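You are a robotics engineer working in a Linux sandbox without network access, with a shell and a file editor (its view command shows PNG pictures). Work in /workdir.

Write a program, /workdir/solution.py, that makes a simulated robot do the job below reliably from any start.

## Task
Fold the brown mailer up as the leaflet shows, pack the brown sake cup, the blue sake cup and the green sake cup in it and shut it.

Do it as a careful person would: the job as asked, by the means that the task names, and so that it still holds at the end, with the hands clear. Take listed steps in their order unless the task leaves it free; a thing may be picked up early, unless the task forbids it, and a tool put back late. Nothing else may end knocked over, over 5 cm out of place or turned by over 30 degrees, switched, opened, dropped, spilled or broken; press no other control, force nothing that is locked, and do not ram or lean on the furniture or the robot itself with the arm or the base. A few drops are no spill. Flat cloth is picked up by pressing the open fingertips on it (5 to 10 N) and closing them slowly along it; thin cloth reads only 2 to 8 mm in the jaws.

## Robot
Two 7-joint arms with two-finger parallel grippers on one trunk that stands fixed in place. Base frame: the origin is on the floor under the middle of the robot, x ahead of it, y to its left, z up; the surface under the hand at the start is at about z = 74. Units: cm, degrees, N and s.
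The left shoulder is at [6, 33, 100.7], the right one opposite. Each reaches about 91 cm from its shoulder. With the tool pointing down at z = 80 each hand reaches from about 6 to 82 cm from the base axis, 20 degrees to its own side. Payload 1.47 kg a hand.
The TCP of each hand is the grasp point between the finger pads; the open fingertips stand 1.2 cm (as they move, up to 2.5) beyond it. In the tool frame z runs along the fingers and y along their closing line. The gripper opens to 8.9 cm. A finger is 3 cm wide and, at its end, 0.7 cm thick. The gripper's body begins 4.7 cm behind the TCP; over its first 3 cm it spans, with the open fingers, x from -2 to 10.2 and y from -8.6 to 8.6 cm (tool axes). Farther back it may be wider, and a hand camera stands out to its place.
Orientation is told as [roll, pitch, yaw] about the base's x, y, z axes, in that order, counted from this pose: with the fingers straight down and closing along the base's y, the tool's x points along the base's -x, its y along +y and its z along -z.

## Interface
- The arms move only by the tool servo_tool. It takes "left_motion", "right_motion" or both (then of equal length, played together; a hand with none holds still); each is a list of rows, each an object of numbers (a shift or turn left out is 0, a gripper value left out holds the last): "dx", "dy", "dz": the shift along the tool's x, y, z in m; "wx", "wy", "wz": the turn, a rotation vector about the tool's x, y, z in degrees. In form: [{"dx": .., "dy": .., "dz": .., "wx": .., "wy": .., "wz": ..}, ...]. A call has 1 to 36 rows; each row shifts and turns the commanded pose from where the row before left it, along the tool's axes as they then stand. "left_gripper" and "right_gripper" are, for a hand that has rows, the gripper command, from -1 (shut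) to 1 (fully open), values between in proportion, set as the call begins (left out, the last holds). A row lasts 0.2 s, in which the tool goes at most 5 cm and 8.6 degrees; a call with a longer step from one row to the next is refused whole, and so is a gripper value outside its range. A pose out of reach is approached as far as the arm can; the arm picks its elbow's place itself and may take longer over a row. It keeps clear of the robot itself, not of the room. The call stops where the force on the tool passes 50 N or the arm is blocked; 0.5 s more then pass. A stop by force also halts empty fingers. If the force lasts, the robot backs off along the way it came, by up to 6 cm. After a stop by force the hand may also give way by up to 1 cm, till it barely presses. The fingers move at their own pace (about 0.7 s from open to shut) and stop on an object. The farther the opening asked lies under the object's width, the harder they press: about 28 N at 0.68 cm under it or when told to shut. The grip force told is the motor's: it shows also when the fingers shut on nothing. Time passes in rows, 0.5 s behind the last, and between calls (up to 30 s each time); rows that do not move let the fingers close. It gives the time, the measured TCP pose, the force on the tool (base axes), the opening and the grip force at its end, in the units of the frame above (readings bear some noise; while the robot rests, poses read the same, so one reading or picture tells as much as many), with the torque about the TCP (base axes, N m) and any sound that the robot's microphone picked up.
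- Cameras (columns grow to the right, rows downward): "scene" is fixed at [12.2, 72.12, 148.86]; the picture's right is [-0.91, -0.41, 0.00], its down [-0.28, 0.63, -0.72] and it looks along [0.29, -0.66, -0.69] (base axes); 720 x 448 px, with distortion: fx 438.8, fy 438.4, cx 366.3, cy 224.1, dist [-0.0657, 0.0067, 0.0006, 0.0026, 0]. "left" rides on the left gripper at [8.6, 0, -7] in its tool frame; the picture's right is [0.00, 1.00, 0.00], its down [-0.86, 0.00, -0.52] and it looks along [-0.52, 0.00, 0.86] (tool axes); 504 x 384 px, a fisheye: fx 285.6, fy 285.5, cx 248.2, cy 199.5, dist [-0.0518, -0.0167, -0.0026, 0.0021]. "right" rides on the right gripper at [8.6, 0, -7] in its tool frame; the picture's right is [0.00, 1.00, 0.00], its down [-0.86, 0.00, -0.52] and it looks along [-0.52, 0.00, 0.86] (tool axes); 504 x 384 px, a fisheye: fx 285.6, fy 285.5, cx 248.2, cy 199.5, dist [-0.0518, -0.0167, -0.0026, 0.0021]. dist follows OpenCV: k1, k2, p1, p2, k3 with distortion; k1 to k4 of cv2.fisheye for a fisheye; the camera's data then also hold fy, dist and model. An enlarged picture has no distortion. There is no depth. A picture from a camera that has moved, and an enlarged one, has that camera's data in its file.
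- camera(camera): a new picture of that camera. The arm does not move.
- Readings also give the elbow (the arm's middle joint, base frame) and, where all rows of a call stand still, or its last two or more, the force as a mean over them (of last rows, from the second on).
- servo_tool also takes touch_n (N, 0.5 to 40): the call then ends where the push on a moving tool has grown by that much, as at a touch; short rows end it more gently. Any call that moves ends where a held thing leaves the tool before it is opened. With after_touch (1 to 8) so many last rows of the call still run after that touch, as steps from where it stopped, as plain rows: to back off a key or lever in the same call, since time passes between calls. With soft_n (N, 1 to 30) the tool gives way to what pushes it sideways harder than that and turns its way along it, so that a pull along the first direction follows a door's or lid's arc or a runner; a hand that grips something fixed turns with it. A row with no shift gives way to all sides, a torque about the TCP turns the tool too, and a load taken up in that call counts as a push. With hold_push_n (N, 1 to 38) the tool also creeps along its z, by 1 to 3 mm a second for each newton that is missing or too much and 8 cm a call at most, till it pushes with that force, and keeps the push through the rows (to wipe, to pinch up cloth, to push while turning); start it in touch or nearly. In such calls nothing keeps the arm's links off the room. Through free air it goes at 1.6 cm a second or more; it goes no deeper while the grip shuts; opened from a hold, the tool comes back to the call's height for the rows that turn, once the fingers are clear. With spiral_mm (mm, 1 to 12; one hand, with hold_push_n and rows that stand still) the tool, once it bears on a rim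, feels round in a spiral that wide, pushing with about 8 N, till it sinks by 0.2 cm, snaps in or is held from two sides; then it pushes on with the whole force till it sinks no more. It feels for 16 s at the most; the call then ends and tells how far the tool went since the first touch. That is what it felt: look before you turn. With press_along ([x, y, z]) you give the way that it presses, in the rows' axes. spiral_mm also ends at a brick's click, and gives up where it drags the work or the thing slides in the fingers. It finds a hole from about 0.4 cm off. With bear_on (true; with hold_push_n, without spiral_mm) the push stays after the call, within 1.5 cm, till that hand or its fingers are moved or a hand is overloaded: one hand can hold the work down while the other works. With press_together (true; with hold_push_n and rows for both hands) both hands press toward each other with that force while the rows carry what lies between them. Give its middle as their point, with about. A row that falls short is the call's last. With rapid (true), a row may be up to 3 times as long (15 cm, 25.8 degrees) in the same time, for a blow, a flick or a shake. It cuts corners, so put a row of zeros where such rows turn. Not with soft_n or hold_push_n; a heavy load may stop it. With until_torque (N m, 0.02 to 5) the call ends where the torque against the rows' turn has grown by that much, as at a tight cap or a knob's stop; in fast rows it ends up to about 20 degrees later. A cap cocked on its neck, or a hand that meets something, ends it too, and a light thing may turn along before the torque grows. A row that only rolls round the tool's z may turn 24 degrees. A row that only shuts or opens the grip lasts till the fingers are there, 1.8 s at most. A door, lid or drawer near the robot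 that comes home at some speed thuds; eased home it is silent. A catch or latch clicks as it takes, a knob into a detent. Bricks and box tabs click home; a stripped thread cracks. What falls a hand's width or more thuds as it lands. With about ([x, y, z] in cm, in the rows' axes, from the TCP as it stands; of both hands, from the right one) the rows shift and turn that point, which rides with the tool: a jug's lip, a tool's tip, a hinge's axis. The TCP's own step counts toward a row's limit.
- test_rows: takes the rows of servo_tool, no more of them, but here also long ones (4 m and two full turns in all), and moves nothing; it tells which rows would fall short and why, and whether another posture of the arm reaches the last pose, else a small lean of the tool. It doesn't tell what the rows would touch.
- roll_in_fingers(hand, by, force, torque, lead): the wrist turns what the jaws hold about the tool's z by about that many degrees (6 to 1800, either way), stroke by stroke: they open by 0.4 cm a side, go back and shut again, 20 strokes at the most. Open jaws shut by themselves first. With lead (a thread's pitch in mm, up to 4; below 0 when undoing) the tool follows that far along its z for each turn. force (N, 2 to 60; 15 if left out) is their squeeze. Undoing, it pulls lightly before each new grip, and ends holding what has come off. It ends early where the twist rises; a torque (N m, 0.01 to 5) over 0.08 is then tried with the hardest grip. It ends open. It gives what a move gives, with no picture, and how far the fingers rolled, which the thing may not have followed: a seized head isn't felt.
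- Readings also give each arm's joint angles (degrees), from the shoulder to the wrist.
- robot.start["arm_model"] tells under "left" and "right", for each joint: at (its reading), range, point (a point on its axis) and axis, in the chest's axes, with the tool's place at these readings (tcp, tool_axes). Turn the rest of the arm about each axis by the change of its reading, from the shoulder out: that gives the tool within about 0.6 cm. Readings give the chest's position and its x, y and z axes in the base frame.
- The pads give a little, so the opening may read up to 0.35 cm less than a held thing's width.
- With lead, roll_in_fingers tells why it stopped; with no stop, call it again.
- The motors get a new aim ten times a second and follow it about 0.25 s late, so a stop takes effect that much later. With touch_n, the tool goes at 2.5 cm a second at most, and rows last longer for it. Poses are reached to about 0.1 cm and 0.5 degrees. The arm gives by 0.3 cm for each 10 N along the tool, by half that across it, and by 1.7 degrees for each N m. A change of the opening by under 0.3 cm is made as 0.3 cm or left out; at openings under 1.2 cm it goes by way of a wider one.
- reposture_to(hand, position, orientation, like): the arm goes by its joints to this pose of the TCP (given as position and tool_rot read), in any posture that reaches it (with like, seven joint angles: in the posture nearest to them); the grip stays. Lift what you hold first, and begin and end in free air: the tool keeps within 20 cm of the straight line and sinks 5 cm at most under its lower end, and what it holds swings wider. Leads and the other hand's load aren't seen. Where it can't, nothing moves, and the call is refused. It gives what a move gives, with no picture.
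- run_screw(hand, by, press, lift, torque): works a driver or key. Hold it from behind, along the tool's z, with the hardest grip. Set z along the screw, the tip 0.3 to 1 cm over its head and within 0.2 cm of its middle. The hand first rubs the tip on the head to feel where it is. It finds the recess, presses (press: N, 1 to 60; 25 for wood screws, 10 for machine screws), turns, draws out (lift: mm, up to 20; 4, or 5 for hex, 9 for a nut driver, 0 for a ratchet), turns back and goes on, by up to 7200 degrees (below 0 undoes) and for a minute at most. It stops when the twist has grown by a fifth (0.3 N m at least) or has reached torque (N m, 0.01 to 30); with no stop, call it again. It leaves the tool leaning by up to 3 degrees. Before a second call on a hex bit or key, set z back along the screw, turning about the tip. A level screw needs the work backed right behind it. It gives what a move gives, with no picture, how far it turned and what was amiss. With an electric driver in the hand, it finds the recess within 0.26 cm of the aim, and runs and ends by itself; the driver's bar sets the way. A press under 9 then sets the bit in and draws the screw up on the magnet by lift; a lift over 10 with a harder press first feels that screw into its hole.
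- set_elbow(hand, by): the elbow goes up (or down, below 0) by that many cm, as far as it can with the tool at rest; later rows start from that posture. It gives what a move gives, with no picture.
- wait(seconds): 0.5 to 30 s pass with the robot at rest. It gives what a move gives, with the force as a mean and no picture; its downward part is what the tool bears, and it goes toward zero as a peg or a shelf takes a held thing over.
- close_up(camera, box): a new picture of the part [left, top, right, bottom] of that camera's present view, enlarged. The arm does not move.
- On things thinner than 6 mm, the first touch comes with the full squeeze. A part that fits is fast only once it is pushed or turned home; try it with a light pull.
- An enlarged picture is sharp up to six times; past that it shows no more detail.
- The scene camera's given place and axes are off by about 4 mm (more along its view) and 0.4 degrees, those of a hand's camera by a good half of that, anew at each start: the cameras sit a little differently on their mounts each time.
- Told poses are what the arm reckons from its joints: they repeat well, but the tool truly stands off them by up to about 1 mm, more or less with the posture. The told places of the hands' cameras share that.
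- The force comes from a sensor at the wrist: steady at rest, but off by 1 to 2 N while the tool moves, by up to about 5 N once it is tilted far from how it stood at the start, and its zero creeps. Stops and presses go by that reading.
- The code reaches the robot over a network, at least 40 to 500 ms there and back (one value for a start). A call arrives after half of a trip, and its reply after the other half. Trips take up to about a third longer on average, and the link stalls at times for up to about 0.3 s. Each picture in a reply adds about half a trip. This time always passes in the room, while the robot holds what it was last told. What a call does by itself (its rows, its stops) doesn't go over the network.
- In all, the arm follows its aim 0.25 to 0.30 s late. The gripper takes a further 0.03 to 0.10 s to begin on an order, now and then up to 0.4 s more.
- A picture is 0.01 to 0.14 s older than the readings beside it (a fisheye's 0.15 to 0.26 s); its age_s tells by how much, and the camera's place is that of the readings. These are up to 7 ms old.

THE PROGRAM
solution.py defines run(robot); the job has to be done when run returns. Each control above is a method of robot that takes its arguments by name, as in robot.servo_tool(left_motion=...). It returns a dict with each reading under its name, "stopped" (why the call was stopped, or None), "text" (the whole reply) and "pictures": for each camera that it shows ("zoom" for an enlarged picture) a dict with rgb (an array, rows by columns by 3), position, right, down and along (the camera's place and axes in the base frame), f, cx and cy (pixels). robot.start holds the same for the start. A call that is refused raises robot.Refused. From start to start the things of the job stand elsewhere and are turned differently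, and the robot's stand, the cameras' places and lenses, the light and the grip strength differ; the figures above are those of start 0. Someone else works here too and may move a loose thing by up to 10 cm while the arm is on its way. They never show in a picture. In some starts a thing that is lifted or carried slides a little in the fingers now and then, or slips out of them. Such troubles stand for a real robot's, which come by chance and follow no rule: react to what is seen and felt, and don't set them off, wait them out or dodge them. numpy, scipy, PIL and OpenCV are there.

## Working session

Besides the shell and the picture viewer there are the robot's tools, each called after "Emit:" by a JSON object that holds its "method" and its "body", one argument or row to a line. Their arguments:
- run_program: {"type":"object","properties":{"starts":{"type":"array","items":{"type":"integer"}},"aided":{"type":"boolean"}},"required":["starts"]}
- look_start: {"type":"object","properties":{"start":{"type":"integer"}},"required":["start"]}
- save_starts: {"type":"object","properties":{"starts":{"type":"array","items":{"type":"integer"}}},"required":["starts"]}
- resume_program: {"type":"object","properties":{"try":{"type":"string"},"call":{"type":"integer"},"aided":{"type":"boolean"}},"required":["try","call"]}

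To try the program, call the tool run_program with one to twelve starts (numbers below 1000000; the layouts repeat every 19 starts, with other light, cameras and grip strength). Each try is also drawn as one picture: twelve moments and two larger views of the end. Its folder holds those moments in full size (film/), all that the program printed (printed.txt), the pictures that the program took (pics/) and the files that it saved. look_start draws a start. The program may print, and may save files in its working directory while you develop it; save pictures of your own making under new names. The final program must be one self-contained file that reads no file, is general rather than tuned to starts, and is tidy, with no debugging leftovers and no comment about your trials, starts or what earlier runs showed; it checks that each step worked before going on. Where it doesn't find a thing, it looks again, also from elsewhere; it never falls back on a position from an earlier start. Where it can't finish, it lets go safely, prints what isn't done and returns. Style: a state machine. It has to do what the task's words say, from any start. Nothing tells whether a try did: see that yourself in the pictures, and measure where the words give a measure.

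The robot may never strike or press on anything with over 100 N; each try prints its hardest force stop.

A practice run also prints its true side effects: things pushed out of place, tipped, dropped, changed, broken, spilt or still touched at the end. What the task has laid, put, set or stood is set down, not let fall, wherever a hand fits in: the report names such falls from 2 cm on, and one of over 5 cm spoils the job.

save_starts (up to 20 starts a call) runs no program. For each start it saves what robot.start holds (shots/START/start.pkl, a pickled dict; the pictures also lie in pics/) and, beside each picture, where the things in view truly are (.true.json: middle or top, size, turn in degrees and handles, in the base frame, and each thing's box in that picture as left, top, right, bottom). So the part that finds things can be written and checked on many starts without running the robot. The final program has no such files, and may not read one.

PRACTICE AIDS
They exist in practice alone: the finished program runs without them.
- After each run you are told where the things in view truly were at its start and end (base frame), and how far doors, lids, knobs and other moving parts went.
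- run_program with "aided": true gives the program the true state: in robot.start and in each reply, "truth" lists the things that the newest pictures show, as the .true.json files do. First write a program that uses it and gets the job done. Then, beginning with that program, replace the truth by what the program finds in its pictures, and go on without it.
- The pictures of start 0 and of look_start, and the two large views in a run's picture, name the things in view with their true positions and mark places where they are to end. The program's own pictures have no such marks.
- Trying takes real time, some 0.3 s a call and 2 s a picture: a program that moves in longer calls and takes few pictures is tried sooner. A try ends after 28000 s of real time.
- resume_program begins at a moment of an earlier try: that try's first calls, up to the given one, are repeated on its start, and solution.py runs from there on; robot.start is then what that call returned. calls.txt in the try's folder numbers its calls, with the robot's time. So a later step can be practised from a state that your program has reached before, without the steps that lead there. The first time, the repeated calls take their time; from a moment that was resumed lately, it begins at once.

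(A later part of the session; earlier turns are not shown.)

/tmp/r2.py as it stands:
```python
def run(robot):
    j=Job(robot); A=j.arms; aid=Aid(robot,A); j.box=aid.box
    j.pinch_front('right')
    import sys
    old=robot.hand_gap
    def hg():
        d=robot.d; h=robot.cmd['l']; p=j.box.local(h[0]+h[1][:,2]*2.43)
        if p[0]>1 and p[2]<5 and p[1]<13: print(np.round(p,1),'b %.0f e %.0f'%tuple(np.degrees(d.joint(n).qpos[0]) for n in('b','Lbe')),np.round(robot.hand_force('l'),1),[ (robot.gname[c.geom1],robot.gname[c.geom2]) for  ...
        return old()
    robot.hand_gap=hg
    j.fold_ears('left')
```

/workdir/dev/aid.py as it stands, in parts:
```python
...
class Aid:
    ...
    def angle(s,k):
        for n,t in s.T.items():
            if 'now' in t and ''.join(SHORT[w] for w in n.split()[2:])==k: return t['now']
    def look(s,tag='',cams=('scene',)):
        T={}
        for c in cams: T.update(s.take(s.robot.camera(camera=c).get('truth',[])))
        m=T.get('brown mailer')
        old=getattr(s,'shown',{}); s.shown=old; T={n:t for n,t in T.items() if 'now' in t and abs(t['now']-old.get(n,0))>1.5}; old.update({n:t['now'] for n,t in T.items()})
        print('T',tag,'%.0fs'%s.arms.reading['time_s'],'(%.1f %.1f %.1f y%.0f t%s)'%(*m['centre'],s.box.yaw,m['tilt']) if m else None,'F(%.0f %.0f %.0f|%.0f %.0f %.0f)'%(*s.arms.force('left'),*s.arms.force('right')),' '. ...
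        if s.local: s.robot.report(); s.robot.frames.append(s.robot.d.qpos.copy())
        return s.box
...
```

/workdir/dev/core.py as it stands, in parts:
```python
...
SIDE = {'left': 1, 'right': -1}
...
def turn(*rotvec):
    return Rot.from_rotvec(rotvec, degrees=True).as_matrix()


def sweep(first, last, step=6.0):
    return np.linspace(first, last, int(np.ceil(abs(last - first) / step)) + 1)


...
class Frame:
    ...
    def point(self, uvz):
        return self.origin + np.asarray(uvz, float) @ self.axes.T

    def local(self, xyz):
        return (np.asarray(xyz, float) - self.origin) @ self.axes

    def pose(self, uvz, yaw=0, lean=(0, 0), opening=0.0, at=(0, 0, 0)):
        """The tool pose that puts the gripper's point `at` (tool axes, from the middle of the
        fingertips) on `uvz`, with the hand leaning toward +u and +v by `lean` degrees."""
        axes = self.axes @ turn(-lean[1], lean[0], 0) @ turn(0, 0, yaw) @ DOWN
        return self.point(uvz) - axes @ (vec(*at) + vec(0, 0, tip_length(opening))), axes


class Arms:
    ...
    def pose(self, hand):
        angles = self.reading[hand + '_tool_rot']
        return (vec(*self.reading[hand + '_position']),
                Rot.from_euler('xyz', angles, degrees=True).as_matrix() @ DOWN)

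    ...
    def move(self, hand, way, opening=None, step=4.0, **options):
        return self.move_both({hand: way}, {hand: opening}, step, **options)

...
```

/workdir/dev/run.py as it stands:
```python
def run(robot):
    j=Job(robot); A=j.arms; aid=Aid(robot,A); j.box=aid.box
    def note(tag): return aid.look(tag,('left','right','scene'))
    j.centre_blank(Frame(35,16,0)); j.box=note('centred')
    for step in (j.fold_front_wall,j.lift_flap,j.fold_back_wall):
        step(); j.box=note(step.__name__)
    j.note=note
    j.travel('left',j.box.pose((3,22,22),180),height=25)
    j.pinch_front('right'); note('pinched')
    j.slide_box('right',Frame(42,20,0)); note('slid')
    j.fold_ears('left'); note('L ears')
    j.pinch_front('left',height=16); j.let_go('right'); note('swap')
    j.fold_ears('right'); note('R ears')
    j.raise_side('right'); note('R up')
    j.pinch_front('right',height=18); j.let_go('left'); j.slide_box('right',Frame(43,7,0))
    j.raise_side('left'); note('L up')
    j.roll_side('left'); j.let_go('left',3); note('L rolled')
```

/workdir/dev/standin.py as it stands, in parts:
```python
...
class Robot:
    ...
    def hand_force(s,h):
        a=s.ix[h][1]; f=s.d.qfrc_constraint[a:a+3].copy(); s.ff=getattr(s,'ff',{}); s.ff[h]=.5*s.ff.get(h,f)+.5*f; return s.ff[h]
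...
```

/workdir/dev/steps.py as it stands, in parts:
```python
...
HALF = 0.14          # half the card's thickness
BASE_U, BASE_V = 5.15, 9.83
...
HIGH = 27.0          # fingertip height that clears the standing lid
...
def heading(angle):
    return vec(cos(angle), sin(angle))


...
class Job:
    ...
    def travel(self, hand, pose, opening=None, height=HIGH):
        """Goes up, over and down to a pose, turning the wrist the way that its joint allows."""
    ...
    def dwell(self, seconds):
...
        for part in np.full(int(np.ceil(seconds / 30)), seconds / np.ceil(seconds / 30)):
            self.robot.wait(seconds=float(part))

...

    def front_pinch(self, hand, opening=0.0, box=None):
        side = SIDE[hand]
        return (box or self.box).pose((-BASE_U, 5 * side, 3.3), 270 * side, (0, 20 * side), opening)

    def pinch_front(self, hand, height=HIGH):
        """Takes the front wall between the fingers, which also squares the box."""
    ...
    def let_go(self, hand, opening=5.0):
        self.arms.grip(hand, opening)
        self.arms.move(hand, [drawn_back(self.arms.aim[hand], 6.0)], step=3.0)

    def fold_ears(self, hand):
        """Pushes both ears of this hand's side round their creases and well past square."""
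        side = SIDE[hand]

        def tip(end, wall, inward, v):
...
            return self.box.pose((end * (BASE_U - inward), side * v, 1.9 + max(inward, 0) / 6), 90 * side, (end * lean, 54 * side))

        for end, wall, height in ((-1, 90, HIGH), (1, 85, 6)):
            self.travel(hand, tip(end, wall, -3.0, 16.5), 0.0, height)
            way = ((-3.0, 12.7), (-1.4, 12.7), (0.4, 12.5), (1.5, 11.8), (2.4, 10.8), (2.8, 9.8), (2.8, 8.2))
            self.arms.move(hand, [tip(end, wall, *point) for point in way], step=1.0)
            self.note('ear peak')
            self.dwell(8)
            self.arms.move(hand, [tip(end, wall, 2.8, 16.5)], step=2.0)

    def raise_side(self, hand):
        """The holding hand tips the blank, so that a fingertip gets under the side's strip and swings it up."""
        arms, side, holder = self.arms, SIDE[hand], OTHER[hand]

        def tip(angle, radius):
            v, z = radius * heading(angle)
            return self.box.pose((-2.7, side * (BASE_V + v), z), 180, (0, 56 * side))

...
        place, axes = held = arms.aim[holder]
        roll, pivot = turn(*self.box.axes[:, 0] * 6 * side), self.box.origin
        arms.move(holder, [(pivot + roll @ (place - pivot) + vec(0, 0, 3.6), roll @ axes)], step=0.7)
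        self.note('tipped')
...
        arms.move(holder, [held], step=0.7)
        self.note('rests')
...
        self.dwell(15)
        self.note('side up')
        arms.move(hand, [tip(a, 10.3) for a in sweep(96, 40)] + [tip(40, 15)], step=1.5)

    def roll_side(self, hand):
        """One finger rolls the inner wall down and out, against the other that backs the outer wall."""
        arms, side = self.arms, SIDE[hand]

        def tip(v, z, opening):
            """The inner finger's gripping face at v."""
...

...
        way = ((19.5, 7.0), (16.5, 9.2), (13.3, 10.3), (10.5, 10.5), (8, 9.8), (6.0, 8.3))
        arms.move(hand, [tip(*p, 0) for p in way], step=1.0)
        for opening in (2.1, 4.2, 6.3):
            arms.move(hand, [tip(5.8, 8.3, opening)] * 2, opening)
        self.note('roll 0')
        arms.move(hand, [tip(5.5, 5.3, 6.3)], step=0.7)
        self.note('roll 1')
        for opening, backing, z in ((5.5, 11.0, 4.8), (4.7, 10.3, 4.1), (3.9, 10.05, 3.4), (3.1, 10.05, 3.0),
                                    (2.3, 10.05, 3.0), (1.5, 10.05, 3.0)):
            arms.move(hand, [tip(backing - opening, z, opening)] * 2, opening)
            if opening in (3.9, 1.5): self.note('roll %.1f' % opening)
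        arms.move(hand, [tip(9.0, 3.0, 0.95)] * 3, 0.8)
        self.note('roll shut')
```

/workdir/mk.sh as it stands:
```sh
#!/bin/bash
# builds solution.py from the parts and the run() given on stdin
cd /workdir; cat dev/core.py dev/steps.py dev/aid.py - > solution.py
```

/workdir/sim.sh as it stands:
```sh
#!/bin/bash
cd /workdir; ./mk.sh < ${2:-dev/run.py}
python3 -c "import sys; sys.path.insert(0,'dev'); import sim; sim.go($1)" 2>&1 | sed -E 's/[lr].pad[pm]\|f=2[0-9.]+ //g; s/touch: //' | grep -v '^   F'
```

```bash
cd /workdir && cat > /tmp/r3.py <<'E'
def run(robot):
    j=Job(robot); A=j.arms; aid=Aid(robot,A); j.box=aid.box
    j.pinch_front('left')
    old=robot.hand_gap
    def hg():
        d=robot.d; h=robot.cmd['r']; p=j.box.local(h[0]+h[1][:,2]*2.43)
        if p[2]<9 and p[1]>-22 and p[1]<-14 and d.time<19: print(np.round(p,1),'%.0f %.0f %.0f'%tuple(np.degrees(d.joint(n).qpos[0]) for n in('Rout','Rtop','Rin')),np.round(robot.hand_force('r'),1),[ (robot.gname[c.geom1],robot.gname[c.geom2]) for c in d.contact[:d.ncon] if {'Rin','Rout'}&{robot.gname[c.geom1],robot.gname[c.geom2]}][::2])
        return old()
    robot.hand_gap=hg
    j.raise_side('right')
E
./sim.sh "ctr=(42,20),yaw=0,preset={'f':85,'b':88,'tuck':30},views=None" /tmp/r2.py | cut -c1-200;./sim.sh "ctr=(42,20),yaw=0,preset={'f':85,'b':78,'tuck':30,'Lfe':71,'Rfe':73,'Lbe':66,'Rbe':69},views=None" /tmp/r3.py | cut -c1-200
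```

```text
[ 8.1 12.7  1.9] b 84 e -0 [-0.  0. -0.] []
[ 7.3 12.7  1.9] b 84 e -0 [-0.  0. -0.] []
[ 6.5 12.7  1.9] b 84 e -0 [-0.  0. -0.] []
[ 5.6 12.6  1.9] b 84 e 9 [ 0.9  0.6 -0.2] [('l.ribp', 'Lbe')]
[ 4.7 12.5  2. ] b 91 e 15 [ 1.5  1.  -0.4] [('l.ribp', 'Lbe')]
[ 4.2 12.1  2.1] b 93 e 25 [ 1.5  1.4 -0.4] [('l.ribp', 'Lbe')]
[ 3.6 11.8  2.1] b 97 e 29 [5.2 5.9 1.2] [('Lout', 'Lbe'), ('l.ribp', 'Lbe')]
[ 3.2 11.3  2.2] b 99 e 31 [ 7.9 11.   3. ] [('Lout', 'Lbe'), ('l.ribp', 'Lbe')]
[ 2.8 10.8  2.3] b 99 e 33 [11.9 17.4  4.4] [('Lout', 'Lbe')]
[ 2.6 10.3  2.3] b 99 e 35 [13.2 20.5  5.9] [('Lout', 'Lbe')]
[2.4 9.8 2.4] b 99 e 37 [14.1 24.5  7.4] [('Lout', 'Lbe')]
[2.4 9.  2.4] b 92 e 97 [3.3 7.4 0.3] [('l.padm', 'Lbe')]
[2.4 8.2 2.4] b 88 e 123 [ 0.   0.5 -0. ] []
[2.4 9.9 2.4] b 77 e 105 [-0.5  0.6  0.2] [('l.padm', 'Lbe')]
[ 2.4 11.5  2.4] b 77 e 82 [-0.   0.1 -0. ] []
[ -2.7 -21.4   2.5] -0 -0 -0 [0. 0. 0.] []
[ -2.7 -21.4   2.5] 3 1 1 [ 0.  -0.1 -0.1] [('r.ribm', 'Rin')]
[ -2.7 -21.4   2.5] 5 3 3 [ 0.  -0.1 -0.2] [('r.ribm', 'Rin')]
[ -2.7 -21.4   2.5] 8 4 4 [ 0.  -0.1 -0.4] [('r.ribm', 'Rin')]
[ -2.7 -21.4   2.5] 10 6 5 [-0.  -0.1 -0.5] [('r.ribm', 'Rin')]
[ -2.7 -21.4   2.5] 12 7 7 [-0.1 -0.2 -0.8] [('Rout', 'Rfe')]
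[ -2.7 -21.4   2.5] 12 9 8 [-0.2 -0.4 -0.7] [('Rout', 'Rfe')]
[ -2.7 -21.1   3. ] 12 10 9 [-0.1 -0.2 -1.1] [('Rout', 'Rfe')]
[ -2.7 -20.9   3.6] 13 11 10 [ 0.  -0.5 -1.3] [('Rout', 'Rfe')]
[ -2.7 -20.6   4.1] 14 13 11 [ 0.  -1.  -1.3] [('Rout', 'Rfe')]
[ -2.7 -20.2   4.6] 15 15 13 [ 0.1 -1.1 -1.4] [('Rout', 'Rfe')]
[ -2.7 -19.9   5.1] 15 19 13 [ 0.1 -1.2 -1.3] [('Rout', 'Rfe')]
[ -2.7 -19.5   5.6] 16 22 13 [ 0.2 -1.4 -1.3] [('Rout', 'Rfe')]
[ -2.7 -18.6   6.4] 17 28 14 [ 0.3 -1.3 -1.4] [('Rout', 'Rfe')]
[ -2.7 -17.9   7.2] 19 36 13 [ 0.1 -1.3 -1.4] [('Rout', 'Rfe')]
[ -2.7 -17.    8. ] 20 43 13 [ 0.1 -1.7 -1.4] [('Rout', 'Rfe'), ('r.padm', 'Rin')]
[ -2.7 -16.1   8.7] 20 54 12 [ 0.  -1.7 -1. ] [('Rout', 'Rfe'), ('r.padm', 'Rin')]
```

```bash
cd /workdir && python3 - <<'E'
s=open('dev/steps.py').read()
s=s.replace("lean = np.interp(inward, (0.6, 2.8), (98 - wall, -6))","lean = np.interp(inward, (0.4, 2.4), (lean, -6))").replace("def tip(end, wall, inward, v)","def tip(end, lean, inward, v)")
s=s.replace("for end, wall, height in ((-1, 90, HIGH), (1, 85, 6))","for end, lean, height in ((-1, -6, HIGH), (1, 12, 6))").replace("tip(end, wall,","tip(end, lean,")
s=s.replace("(2.8, 9.8), (2.8, 8.2))","(2.8, 9.8), (2.7, 7.4))")
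s=s.replace("""            self.arms.move(hand, [tip(end, lean, *point) for point in way], step=1.0)
""","""            for point in way:
                self.arms.move(hand, [tip(end, lean, *point)], step=0.7)
                if end > 0 and 0 < point[0] < 2.75 and point[1] > 8: self.note('ear')
""")
s=s.replace("""    def front_pinch(self, hand, opening=0.0, box=None):
        side = SIDE[hand]
        return (box or self.box).pose((-BASE_U, 5 * side, 3.3), 270 * side, (0, 20 * side), opening)
""","""    def front_pinch(self, hand, wall=90, box=None):
        \"\"\"The pose that holds the front wall at this angle.\"\"\"
        box, side = box or self.box, SIDE[hand]
        place, axes = box.pose((-BASE_U, 5 * side, 3.3), 270 * side, (0, 20 * side))
        crease, swing = box.point((-BASE_U, 0, HALF)), turn(*box.axes[:, 1] * (wall - 90))
        return crease + swing @ (place - crease), swing @ axes
""")
s=s.replace("""        place, axes = held = arms.aim[holder]
""","""        place, axes = self.front_pinch(holder)
""").replace("arms.move(holder, [held], step=0.7)","arms.move(holder, [self.front_pinch(holder, 80)], step=0.7)")
s=s.replace("""+ [tip(40, 15)], step=1.5)
""","""+ [tip(40, 15)], step=1.5)
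        arms.move(holder, [self.front_pinch(holder)], step=0.7)

    def nudge_back_wall(self, hand):
        \"\"\"Pushes the lid upright and eases off, which leaves the back wall as steep as it will stay.\"\"\"
        def tip(angle):
            u, z = 12 * heading(angle)
            return self.box.pose((BASE_U + HALF + u, 3 * SIDE[hand], z), 180, (28, 0), at=(-1.5, 0, 0))

        self.travel(hand, tip(50))
        self.arms.move(hand, [tip(a) for a in sweep(50, 94)], step=1.0)
        self.dwell(3)
        self.arms.move(hand, [tip(a) for a in sweep(94, 70, 2)] + [tip(55)], step=1.0)
""")
open('dev/steps.py','w').write(s)
E
cat > /tmp/r.py <<'E'
def run(robot):
    j=Job(robot); A=j.arms; aid=Aid(robot,A); j.box=aid.box
    def note(tag): return aid.look(tag,('left','right','scene'))
    j.note=note
    j.pinch_front('right'); note('pinched')
    j.fold_ears('left'); note('L ears')
    j.pinch_front('left',height=16); j.let_go('right'); note('swap')
    j.fold_ears('right'); note('R ears')
    j.raise_side('right'); note('R up')
    j.nudge_back_wall('right'); note('nudged')
    j.roll_side('right'); j.let_go('right',3); note('R rolled')
E
sed -i 's/self.travel(hand, tip(22.5, 6.5, 0), 0.0, height=18)/self.travel(hand, tip(22.5, 6.5, 0), 0.0)/' dev/steps.py
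./sim.sh "ctr=(42,20),yaw=0,preset={'f':85,'b':80,'tuck':30},cols=5,views=((170,25),),sheet=dict(fov=42,W=270,H=220)" /tmp/r.py | cut -c1-200 | sed -E 's/F\([^)]*\)//; s/\(4[12]\.. (19|20).. 74.. y-?[01] t[01]\)//'
```

```text
T pinched 7s   b=76 f=90 tuck=29
   | gap 4.5 Fmax 0 
T ear peak 18s   Lfe=144
   l.ribm|Lfe=1.9 l.padm|Lfe=3.2 l.padp|Lfe=3.0 | gap 9.9 Fmax 3 
T ear 24s   b=87 Lbe=23 Lfe=78
   l.padp|Lfe=1.5 l.padm|Lfe=0.1 l.ribp|Lbe=1.8 | gap 10.0 Fmax 2 
T ear 25s   b=92 f=91 Lbe=47
   l.ribp|Lbe=1.8 l.padp|Lbe=3.0 | gap 10.0 Fmax 3 
T ear 26s   Lbe=79
   l.padp|Lbe=4.8 | gap 10.0 Fmax 4 
T ear peak 28s   b=73 Lbe=133
   l.padp|Lbe=3.4 l.padm|Lbe=2.9 | gap 10.0 Fmax 3 
T L ears 30s   b=68 f=90 Lbe=71
   l.padm|Lbe=1.3 l.padp|Lbe=0.1 | gap 10.0 Fmax 1 
T swap 37s   tuck=28
   | gap 6.3 Fmax 0 
T ear peak 50s   Rfe=145
   r.ribp|Rfe=2.0 r.padp|Rfe=3.2 r.padm|Rfe=3.2 | gap 9.3 Fmax 3 
T ear 56s   b=88 Rbe=22 Rfe=79
   r.padm|Rfe=1.5 r.padp|Rfe=0.7 r.ribm|Rbe=1.8 | gap 10.0 Fmax 2 
T ear 57s   b=92 f=91 Rbe=49
   r.ribm|Rbe=1.9 r.padm|Rbe=3.4 | gap 10.0 Fmax 3 
T ear 58s   Rbe=82
   l.padm|f=30.3 r.padm|Rbe=6.3 | gap 10.0 Fmax 5 
T ear peak 59s   b=73 f=90 Rbe=135
   r.padm|Rbe=1.9 r.padp|Rbe=4.3 | gap 10.0 Fmax 4 
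T R ears 61s   b=68 Rbe=72
   r.padp|Rbe=1.3 r.padm|Rbe=0.2 | gap 10.0 Fmax 1 
T tipped 66s (41.9 19.9 76.6 y-1 t14)  f=77 Lout=3
   | gap 10.0 Fmax 0 
T rests 68s   f=79 Lout=0 Rin=7 Rout=13 Rtop=7
   r.ribm|Rin=0.8 | gap 10.0 Fmax 1 
T side up 72s   Rbe=92 Rfe=94 Rin=12 Rout=91 Rtop=19
   r.ribm|Rin=1.1 r.padm|Rin=2.5 | gap 10.0 Fmax 3 
T R up 76s   f=89 Rbe=72 Rfe=85 Rin=2 Rout=40 Rtop=3
   r.padm|Rin=1.6 r.ribm|Rin=0.4 | gap 10.0 Fmax 2 
T nudged 88s   b=79 Rfe=83 Rout=26 tuck=26
   r.padm|lid=2.9 | gap 9.3 Fmax 3 FAR r 77 {'rIK': np.float64(12.6)}
T roll 0 100s   Lfe=76
   | gap 3.9 Fmax 0 FAR r 77 {'rIK': np.float64(16.9)}
T roll 1 101s   
   | gap 4.1 Fmax 0 
T roll 3.9 104s   Lbe=70 Rfe=85
   r.padm|Rfe=0.5 | gap 4.6 Fmax 0 
T roll 1.5 106s   
   r.padm|Rfe=0.3 | gap 6.6 Fmax 0 
T roll shut 107s   Rfe=88
   r.padm|Rfe=0.6 | gap 7.6 Fmax 0 
T R rolled 108s   Rfe=83
   | gap 6.5 Fmax 0 
```

```bash
cd /workdir && ls && cat dev/core.py
```

```text
dev
lib0.py
mk.sh
montage.py
pics
rect.py
runs
shots
show.sh
sim.sh
solution.py
start0
tmp
from collections import namedtuple

import numpy as np
import cv2
from scipy.spatial.transform import Rotation as Rot

TABLE = 74.0
DOWN = np.diag([-1.0, 1.0, -1.0])      # tool axes with the fingers straight down
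FULL = 8.9                             # widest opening
HANDS = ('left', 'right')
SIDE = {'left': 1, 'right': -1}
OTHER = {'left': 'right', 'right': 'left'}


class Failed(Exception):
    """A step did not work."""


def vec(*values):
    return np.array(values, float)


def sin(angle):
    return np.sin(np.radians(angle))


def cos(angle):
    return np.cos(np.radians(angle))


def turn(*rotvec):
    return Rot.from_rotvec(rotvec, degrees=True).as_matrix()


def sweep(first, last, step=6.0):
    return np.linspace(first, last, int(np.ceil(abs(last - first) / step)) + 1)


def tip_length(opening):
    """How far the fingertips stand beyond the TCP."""
    return np.sqrt(5.5 ** 2 - (opening / 2 - 0.9) ** 2) - 3.0


class Frame:
    """A place on the table: u ahead, v to the left, z up."""

    def __init__(self, x, y, yaw):
        self.origin, self.yaw = vec(x, y, TABLE), yaw
        self.axes = turn(0, 0, yaw)

    def point(self, uvz):
        return self.origin + np.asarray(uvz, float) @ self.axes.T

    def local(self, xyz):
        return (np.asarray(xyz, float) - self.origin) @ self.axes

    def pose(self, uvz, yaw=0, lean=(0, 0), opening=0.0, at=(0, 0, 0)):
        """The tool pose that puts the gripper's point `at` (tool axes, from the middle of the
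        fingertips) on `uvz`, with the hand leaning toward +u and +v by `lean` degrees."""
        axes = self.axes @ turn(-lean[1], lean[0], 0) @ turn(0, 0, yaw) @ DOWN
        return self.point(uvz) - axes @ (vec(*at) + vec(0, 0, tip_length(opening))), axes


class Arms:
    """Turns lists of poses into servo rows and keeps track of the commanded poses."""

    def __init__(self, robot):
        self.robot, self.reading = robot, robot.start
        self.aim = {hand: self.pose(hand) for hand in HANDS}
        self.log = None

    def pose(self, hand):
        angles = self.reading[hand + '_tool_rot']
        return (vec(*self.reading[hand + '_position']),
                Rot.from_euler('xyz', angles, degrees=True).as_matrix() @ DOWN)

    def force(self, hand):
        return vec(*self.reading[hand + '_contact_force'])

    def opening(self, hand):
        return self.reading[hand + '_opening']

    def move(self, hand, way, opening=None, step=4.0, **options):
        return self.move_both({hand: way}, {hand: opening}, step, **options)

    def move_both(self, ways, openings, step=4.0, carrying=False, **options):
        self.began = {hand: self.aim[hand][0] for hand in ways}
        counts = np.max([self._counts(hand, way, step) for hand, way in ways.items()], axis=0)
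        rows = {hand: self._rows(hand, way, counts) for hand, way in ways.items()}
        grips = {hand + '_gripper': float(np.clip(2 * width / FULL - 1, -1, 1))
                 for hand, width in openings.items() if width is not None}
        for first in range(0, counts.sum(), 36):
            motions = {hand + '_motion': rows[hand][first:first + 36] for hand in ways}
            self.reading = self.robot.servo_tool(**motions, **grips, **options)
            if self.reading['stopped']:
                break
        for hand, way in ways.items():
            self.aim[hand] = self.pose(hand) if self.reading['stopped'] else way[-1]
        if self.log: self.log(ways)
        if 'hold_push_n' in options:
            self.aim.update({hand: self.pose(hand) for hand in ways})
        stopped = self.reading['stopped']
        if stopped and 'left the tool' in stopped:
            if not carrying:
                return self.move_both(self._rest(ways), openings, step, **options)
        elif stopped and 'touch_n' not in options:
            self.aim = {hand: self.pose(hand) for hand in HANDS}
            raise Failed('the arm was stopped: ' + stopped)
        return stopped

    def _rest(self, ways):
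        """What is left of interrupted ways."""
        hand, way = next(iter(ways.items()))
        places = [self.began[hand]] + [place for place, _ in way]
        here = self.aim[hand][0]
        detours = [np.linalg.norm(here - p) + np.linalg.norm(q - here) - np.linalg.norm(q - p)
                   for p, q in zip(places, places[1:])]
        return {hand: way[int(np.argmin(detours)):] for hand, way in ways.items()}

    def settle(self, hand):
        """In free air: takes out what the commanded pose has strayed from its record."""
        goal = self.aim[hand]
        for slack in (0.2, 0.5):
            place, axes = self.pose(hand)
            if np.linalg.norm(place - goal[0]) < slack and Rot.from_matrix(axes.T @ goal[1]).magnitude() < slack / 14:
                return
            self.aim[hand] = place, axes
            self.move(hand, [goal])
        raise Failed(f'the {hand} hand does not reach its place')

    def grip(self, hand, opening):
        self.move(hand, [self.aim[hand]] * 3, opening)

    def _counts(self, hand, way, step):
        counts = []
        for (p, P), (q, Q) in zip([self.aim[hand]] + way, way):
            twist, length = Rot.from_matrix(P.T @ Q).as_rotvec(degrees=True), np.linalg.norm(q - p)
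            most = 23.0 if length < 1e-6 and np.hypot(*twist[:2]) < 1e-6 else 8.4
            counts.append(max(1, int(np.ceil(max(length / step, np.linalg.norm(twist) / most)))))
        return counts

    def _rows(self, hand, way, counts):
        rows = []
        for (p, P), (q, Q), count in zip([self.aim[hand]] + way, way, counts):
            twist = Rot.from_matrix(P.T @ Q).as_rotvec(degrees=True) / count
            for _ in range(count):
                shift = P.T @ (q - p) / count / 100
                values = (round(float(value), 8) for value in (*shift, *twist))
                rows.append(dict(zip(('dx', 'dy', 'dz', 'wx', 'wy', 'wz'), values)))
                P = P @ turn(*twist)
        return rows
```

```bash
cd /workdir && cat dev/steps.py
```

```text
CARD = 0.28
LID, FLAP, FLAP_U = 9.95, 5.7, 21.41
HALF = 0.14          # half the card's thickness
BASE_U, BASE_V = 5.15, 9.83
WALL, STRIP = 6.3, 13.12
HIGH = 27.0          # fingertip height that clears the standing lid


Edge = namedtuple('Edge', 'hinge out length yaw')


def heading(angle):
    return vec(cos(angle), sin(angle))


def upright(frame, pose, height=HIGH):
    """The same pose, raised so that the TCP is at this height."""
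    return vec(pose[0][0], pose[0][1], TABLE + height), pose[1]


def drawn_back(pose, by):
    return pose[0] - by * pose[1][:, 2], pose[1]


def raised(pose, by):
    return pose[0] + vec(0, 0, by), pose[1]


class Job:
    def __init__(self, robot):
        self.robot = robot
        self.arms = Arms(robot)
        self.yaw = {hand: 0.0 for hand in HANDS}
        self.rest = {}
        self.box = None
        self.note = lambda *a: None

    def travel(self, hand, pose, opening=None, height=HIGH):
        """Goes up, over and down to a pose, turning the wrist the way that its joint allows."""
        here = self.arms.aim[hand]
        top = max(TABLE + height, pose[0][2])
        first, last = vec(*here[0][:2], max(top, here[0][2])), vec(*pose[0][:2], top)
        (yaw0, lean0), (yaw1, lean1) = (self._split(hand, axes) for axes in (here[1], pose[1]))
        length = np.linalg.norm(last - first)
        spin = np.sign(yaw1 - yaw0) * max(0.0, abs(yaw1 - yaw0) - 2.0 * length - 20 - max(0, 45 - abs(yaw1)))
        way = [(first, here[1])]
        way += [(first, turn(*lean0) @ turn(0, 0, yaw) @ DOWN) for yaw in sweep(yaw0, yaw0 + spin, 90)[1:]]
        yaw0 += spin
        parts = 1 + int(abs(yaw1 - yaw0) // 30)
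        for share in np.arange(1, parts + 1) / parts:
            axes = turn(*(lean0 + share * (lean1 - lean0))) @ turn(0, 0, yaw0 + share * (yaw1 - yaw0)) @ DOWN
            way.append((first + share * (last - first), axes))
        self.arms.move(hand, way + [pose], opening)
        self.arms.settle(hand)

    @staticmethod
    def _split(hand, axes):
        lean = Rot.align_vectors([-axes[:, 2]], [[0, 0, 1]])[0]
        flat = lean.as_matrix().T @ axes @ DOWN
        yaw = SIDE[hand] * np.degrees(np.arctan2(flat[1, 0], flat[0, 0]))
        return SIDE[hand] * ((yaw + 40) % 360 - 40), lean.as_rotvec(degrees=True)

    def press(self, hand, pose, opening=0.0, push=(0, 0, -22), height=HIGH):
        """Holds the card down, from a pose that just touches it, with this push (box axes, N)."""
        arms = self.arms
        self.travel(hand, raised(pose, 1.0), opening, height)
        self.rest[hand] = pose
        free = arms.force(hand)
        arms.move(hand, [raised(pose, -0.35)], step=0.4)
        for _ in range(4):
            missing = self.box.axes @ vec(*push) + arms.force(hand) - free
            if np.linalg.norm(missing) < 3.0:
                return
            place, axes = arms.aim[hand]
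            arms.move(hand, [(place + np.clip(missing / (14, 14, 30), -0.6, 0.6), axes)])
        if (arms.force(hand) - free)[2] < 10:
            raise Failed('the holding hand found no support')

    def centre_blank(self, goal):
        """Slides the flat blank to the work place, a fingertip in each notch between ear and wing."""
        def cage(frame, hand, v, z):
            return frame.pose((12.3, SIDE[hand] * v, z), 90 * SIDE[hand] + 180 * SIDE[hand], at=(1.5 * -1, 0, 0))
        box = self.box
        for hand in HANDS:
            self.travel(hand, cage(box, hand, 12.6, 1.5), 0.0, height=15)
        self.arms.move_both({hand: [cage(box, hand, 12.6, -0.04)] for hand in HANDS}, {}, step=0.4)
        shares = np.arange(1, 7) / 6
        frames = [Frame(*(box.origin + s * (goal.origin - box.origin))[:2], box.yaw + s * (goal.yaw - box.yaw)) for s in shares]
        self.arms.move_both({hand: [cage(f, hand, 11.5, -0.04) for f in [box] + frames] for hand in HANDS}, {}, step=0.6)
        self.arms.move_both({hand: [cage(goal, hand, 12.6, 0.0), cage(goal, hand, 13, 6)] for hand in HANDS}, {}, step=2)

    def at_edge(self, edge, angle, back=0.0, below=0.0, lean=0.0):
        """The narrow side of the shut fingers on the free edge of a panel that stands at this angle."""
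        out, slope = vec(*edge.out, 0), max(angle, 90)
        across, up = edge.length * heading(angle) - below * heading(slope) + (back, 0)
        inward = np.round(self.box.pose((0, 0, 0), edge.yaw)[1].T @ self.box.axes @ -out)
        return self.box.pose(vec(*edge.hinge, up) + across * out, edge.yaw, lean * out[:2], at=1.5 * inward)

    def lift_edge(self, hand, edge):
        """Raises a panel that lies flat: a fingertip pushes on its free edge and carries it up by friction.
        The first stroke leaves the edge a little above the table, so the second one holds better."""
        arms = self.arms
        outward = self.box.axes @ vec(*edge.out, 0)
        inward = np.round(self.at_edge(edge, 0)[1].T @ -outward).tolist()

        def stroke(first, last, push):
            rises = edge.length * (sin(sweep(first, last, 2.5)) - sin(first))
            arms.move(hand, [raised(arms.aim[hand], rise) for rise in [0, *rises]],
                      hold_push_n=push, press_along=inward)
            return np.linalg.norm(arms.force(hand) - free) > 1.5

        def follow(first, last, ease):
            shift = arms.aim[hand][0] - self.at_edge(edge, first)[0]
            way = [self.at_edge(edge, a, ease * (a - first) / (last - first)) for a in sweep(first, last, 5)]
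            arms.move(hand, [(place + shift, axes) for place, axes in way], step=0.6)

        for attempt, push in enumerate((13, 11, 15, 12, 16, 12)):
            self.travel(hand, raised(self.at_edge(edge, 0, 1.2), 0.6), 0.0, height=3)
            free = arms.force(hand)
            arms.move(hand, [self.at_edge(edge, 0, back, 0.04) for back in (0.8, -0.6)], step=0.3)
            error = (arms.pose(hand)[0] - self.at_edge(edge, 0)[0]) @ outward
            self.box.origin += outward * np.clip(error, -0.4, 0.8)
            done, held = False, stroke(0, 21, push)
            if held and attempt % 2 == 0:
                follow(21, 8, 0.4)
            elif held and stroke(21, 33, 10):
                follow(33, 50, 0.0)
                done = True
            place, axes = arms.aim[hand]
            arms.move(hand, [(place + outward * ((self.at_edge(edge, 0, 2.0)[0] - place) @ outward), axes)], step=1.0)
            arms.aim[hand] = arms.pose(hand)
            if done:
                return
        raise Failed('the edge slips off the fingertip')

    def swing(self, edge, angle):
        """The pose that carries a panel at this angle, once its edge is off the table."""
        back = np.interp(angle, (45, 90), (-0.45, 0.0)) + HALF * sin(angle)
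        below = np.interp(angle, (45, 75), (0.55, 1.3))
        return self.at_edge(edge, angle, back, below, max(0, angle - 90) / 3)

    def swing_up(self, hand, edge, angle):
        self.travel(hand, self.at_edge(edge, 8, 1.2, 0.55), height=3)
        self.arms.move(hand, [self.swing(edge, a) for a in sweep(8, angle, 5)], step=0.8)

    def fold_front_wall(self):
        box, edge = self.box, Edge((-BASE_U, 2.8), (-1, 0), WALL, 0)
        self.travel('right', self.at_edge(edge, 30, 2.5), 0.0, height=10)
        self.press('left', box.pose((2.2, 0, CARD), 180, (30, 0), FULL, (1.5, 0, 0)), FULL, (-6, 0, -25), height=10)
        self.lift_edge('right', edge)
        self.note('f lifted')
        self.swing_up('right', edge, 141)
        self.dwell(45)
        self.note('f peak')
        self.arms.move('right', [self.swing(edge, a) for a in sweep(135, 70, 5)] + [self.at_edge(edge, 60, 2)], step=1.5)
        self.lift_off('left')

    def dwell(self, seconds):
        """Holds a fold still, so that the crease takes its set."""
        for part in np.full(int(np.ceil(seconds / 30)), seconds / np.ceil(seconds / 30)):
            self.robot.wait(seconds=float(part))

    def lift_off(self, hand, by=3.0):
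        self.arms.move(hand, [self.rest[hand], raised(self.rest[hand], 0.3), raised(self.rest[hand], by)], step=2.0)

    def lift_flap(self):
        box, edge = self.box, Edge((FLAP_U, 1), (1, 0), FLAP, 0)
        self.travel('left', raised(self.at_edge(edge, 0, 1.2), 12), 0.0, height=14)
        self.press('right', box.pose((13.8, -2, CARD), -270, (0, -35), 3.0, (1.5, 0, 0)), 3.0, (6, 0, -25), height=14)
        self.lift_edge('left', edge)
        self.note('t lifted')
        self.swing_up('left', edge, 65)
        self.arms.move('left', [self.swing(edge, 40), self.at_edge(edge, 30, 2.5)], step=2.0)
        self.lift_off('right')

    def fold_back_wall(self):
        """Swings lid and back wall up by the tuck flap, then bends the wall past upright."""
        box, arms = self.box, self.arms

        def chain(angle, flap, reach):
            """The point on the outer face of wall, lid and flap this far from the back crease, and its slope."""
            bends = np.cumsum([angle, min(7.0, angle), flap])
            runs = np.clip([reach, reach - WALL, reach - WALL - LID], 0, [WALL, LID, FLAP])
            slope = bends[runs > 0][-1]
            return runs @ heading(bends).T + HALF * heading(slope - 90), slope

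        def hook(angle, flap, back=0.0):
            edge, slope = chain(angle, flap, WALL + LID + FLAP)
            lean = np.interp(angle, (0, 50), (12, 0))
            tip = edge - np.interp(slope, (30, 60), (1.7, 2.4)) * heading(max(slope, 90 - lean))
            return box.pose((BASE_U + tip[0] + back, -4, HALF + tip[1]), 270, (lean, 0), at=(0, -1.4, 0))

        def push(angle, reach, lean):
            tip = chain(angle, 0, reach)[0]
            return box.pose((BASE_U + tip[0], -4, HALF + tip[1]), 180, (lean, 0), at=(-1.5, 0, 0))

        self.press('right', box.pose((0, -17.6, CARD), -270, (0, -22), 7.4, (1.5, 0, 0)), 7.4, (0, 0, -24), height=10)
        self.travel('left', hook(0, 25, 1.0), 0.0, height=6)
        way = [hook(0, flap) for flap in (25, 35, 45)]
        way += [hook(a, np.interp(a, (0, 10, 30, 90), (50, 55, 52, 45))) for a in sweep(2, 102, 4)]
        arms.move('left', way[:11], step=1.5)
        self.note('b 30')
        arms.move('left', way[11:], step=2.0)
        self.dwell(15)
        self.note('b 100')
        arms.move('left', [hook(a, 35) for a in sweep(95, 35, 4)] + [hook(35, 35, 3)], step=2.0)
        self.note('b rel')
        self.travel('left', box.pose((23, -4, 9.0), 180, (15, 0), at=(-1.5, 0, 0)), height=12)
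        swing = [push(a, 13, np.interp(a, (45, 70), (34, 20))) for a in sweep(38, 104, 8)] + [push(108, 9, 20), push(113, 5.2, 15)]
        arms.move('left', swing, step=2.0)
        self.note('b slide')
        arms.move('left', [push(a, 5.2, 10) for a in sweep(118, 141, 4)], step=1.0)
        self.dwell(45)
        self.note('b peak')
        arms.move('left', [push(a, 5.2, 10) for a in sweep(137, 118, 4)] + swing[-1:-3:-1], step=1.0)
        arms.move('left', [push(a, 13, 20) for a in sweep(104, 60, 3)], step=1.0)
        self.lift_off('right')

    def front_pinch(self, hand, wall=90, box=None):
        """The pose that holds the front wall at this angle."""
        box, side = box or self.box, SIDE[hand]
        place, axes = box.pose((-BASE_U, 5 * side, 3.3), 270 * side, (0, 20 * side))
        crease, swing = box.point((-BASE_U, 0, HALF)), turn(*box.axes[:, 1] * (wall - 90))
        return crease + swing @ (place - crease), swing @ axes

    def pinch_front(self, hand, height=HIGH):
        """Takes the front wall between the fingers, which also squares the box."""
        pose = self.front_pinch(hand)
        self.travel(hand, drawn_back(pose, 5.0), 6.0, height)
        self.arms.move(hand, [pose], step=2.0)
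        self.arms.grip(hand, 0.0)
        if not 0.0 < self.arms.opening(hand) < 0.6:
            raise Failed('the front wall is not between the fingers')

    def slide_box(self, hand, goal):
        self.arms.move(hand, [self.front_pinch(hand, box=goal)], step=1.5)
        self.box = goal

    def let_go(self, hand, opening=5.0):
        self.arms.grip(hand, opening)
        self.arms.move(hand, [drawn_back(self.arms.aim[hand], 6.0)], step=3.0)

    def fold_ears(self, hand):
        """Pushes both ears of this hand's side round their creases and well past square."""
        side = SIDE[hand]

        def tip(end, lean, inward, v):
            lean = np.interp(inward, (0.4, 2.4), (lean, -6))
            return self.box.pose((end * (BASE_U - inward), side * v, 1.9 + max(inward, 0) / 6), 90 * side, (end * lean, 54 * side))

        for end, lean, height in ((-1, -6, HIGH), (1, 12, 6)):
            self.travel(hand, tip(end, lean, -3.0, 16.5), 0.0, height)
            way = ((-3.0, 12.7), (-1.4, 12.7), (0.4, 12.5), (1.5, 11.8), (2.4, 10.8), (2.8, 9.8), (2.7, 7.4))
            for point in way:
                self.arms.move(hand, [tip(end, lean, *point)], step=0.7)
                if end > 0 and 0 < point[0] < 2.75 and point[1] > 8: self.note('ear')
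            self.note('ear peak')
            self.dwell(8)
            self.arms.move(hand, [tip(end, lean, 2.8, 16.5)], step=2.0)

    def raise_side(self, hand):
        """The holding hand tips the blank, so that a fingertip gets under the side's strip and swings it up."""
        arms, side, holder = self.arms, SIDE[hand], OTHER[hand]

        def tip(angle, radius):
            v, z = radius * heading(angle)
            return self.box.pose((-2.7, side * (BASE_V + v), z), 180, (0, 56 * side))

        self.travel(hand, tip(9.5, 15.5), 0.0, height=12)
        place, axes = self.front_pinch(holder)
        roll, pivot = turn(*self.box.axes[:, 0] * 6 * side), self.box.origin
        arms.move(holder, [(pivot + roll @ (place - pivot) + vec(0, 0, 3.6), roll @ axes)], step=0.7)
        self.note('tipped')
        arms.move(hand, [tip(12, 11.8)], step=2.0)
        arms.move(holder, [self.front_pinch(holder, 80)], step=0.7)
        self.note('rests')
        arms.move(hand, [tip(a, np.interp(a, (12, 22, 35, 100), (11.8, 11.5, 10.9, 10.2))) for a in sweep(12, 102)], step=1.2)
        self.dwell(15)
        self.note('side up')
        arms.move(hand, [tip(a, 10.3) for a in sweep(96, 40)] + [tip(40, 15)], step=1.5)
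        arms.move(holder, [self.front_pinch(holder)], step=0.7)

    def nudge_back_wall(self, hand):
        """Pushes the lid upright and eases off, which leaves the back wall as steep as it will stay."""
        def tip(angle):
            u, z = 12 * heading(angle)
            return self.box.pose((BASE_U + HALF + u, 3 * SIDE[hand], z), 180, (28, 0), at=(-1.5, 0, 0))

        self.travel(hand, tip(50))
        self.arms.move(hand, [tip(a) for a in sweep(50, 94)], step=1.0)
        self.dwell(3)
        self.arms.move(hand, [tip(a) for a in sweep(94, 70, 2)] + [tip(55)], step=1.0)

    def roll_side(self, hand):
        """One finger rolls the inner wall down and out, against the other that backs the outer wall."""
        arms, side = self.arms, SIDE[hand]

        def tip(v, z, opening):
            """The inner finger's gripping face at v."""
            return self.box.pose((-1.3, side * (v + opening / 2), z), side * np.interp(v, (11, 17), (0, 15)), (-6, 0), opening)

        self.travel(hand, tip(22.5, 6.5, 0), 0.0)
        way = ((19.5, 7.0), (16.5, 9.2), (13.3, 10.3), (10.5, 10.5), (8, 9.8), (6.0, 8.3))
        arms.move(hand, [tip(*p, 0) for p in way], step=1.0)
        for opening in (2.1, 4.2, 6.3):
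            arms.move(hand, [tip(5.8, 8.3, opening)] * 2, opening)
        self.note('roll 0')
        arms.move(hand, [tip(5.5, 5.3, 6.3)], step=0.7)
        self.note('roll 1')
        for opening, backing, z in ((5.5, 11.0, 4.8), (4.7, 10.3, 4.1), (3.9, 10.05, 3.4), (3.1, 10.05, 3.0),
                                    (2.3, 10.05, 3.0), (1.5, 10.05, 3.0)):
            arms.move(hand, [tip(backing - opening, z, opening)] * 2, opening)
            if opening in (3.9, 1.5): self.note('roll %.1f' % opening)
        arms.move(hand, [tip(9.0, 3.0, 0.95)] * 3, 0.8)
        self.note('roll shut')
```

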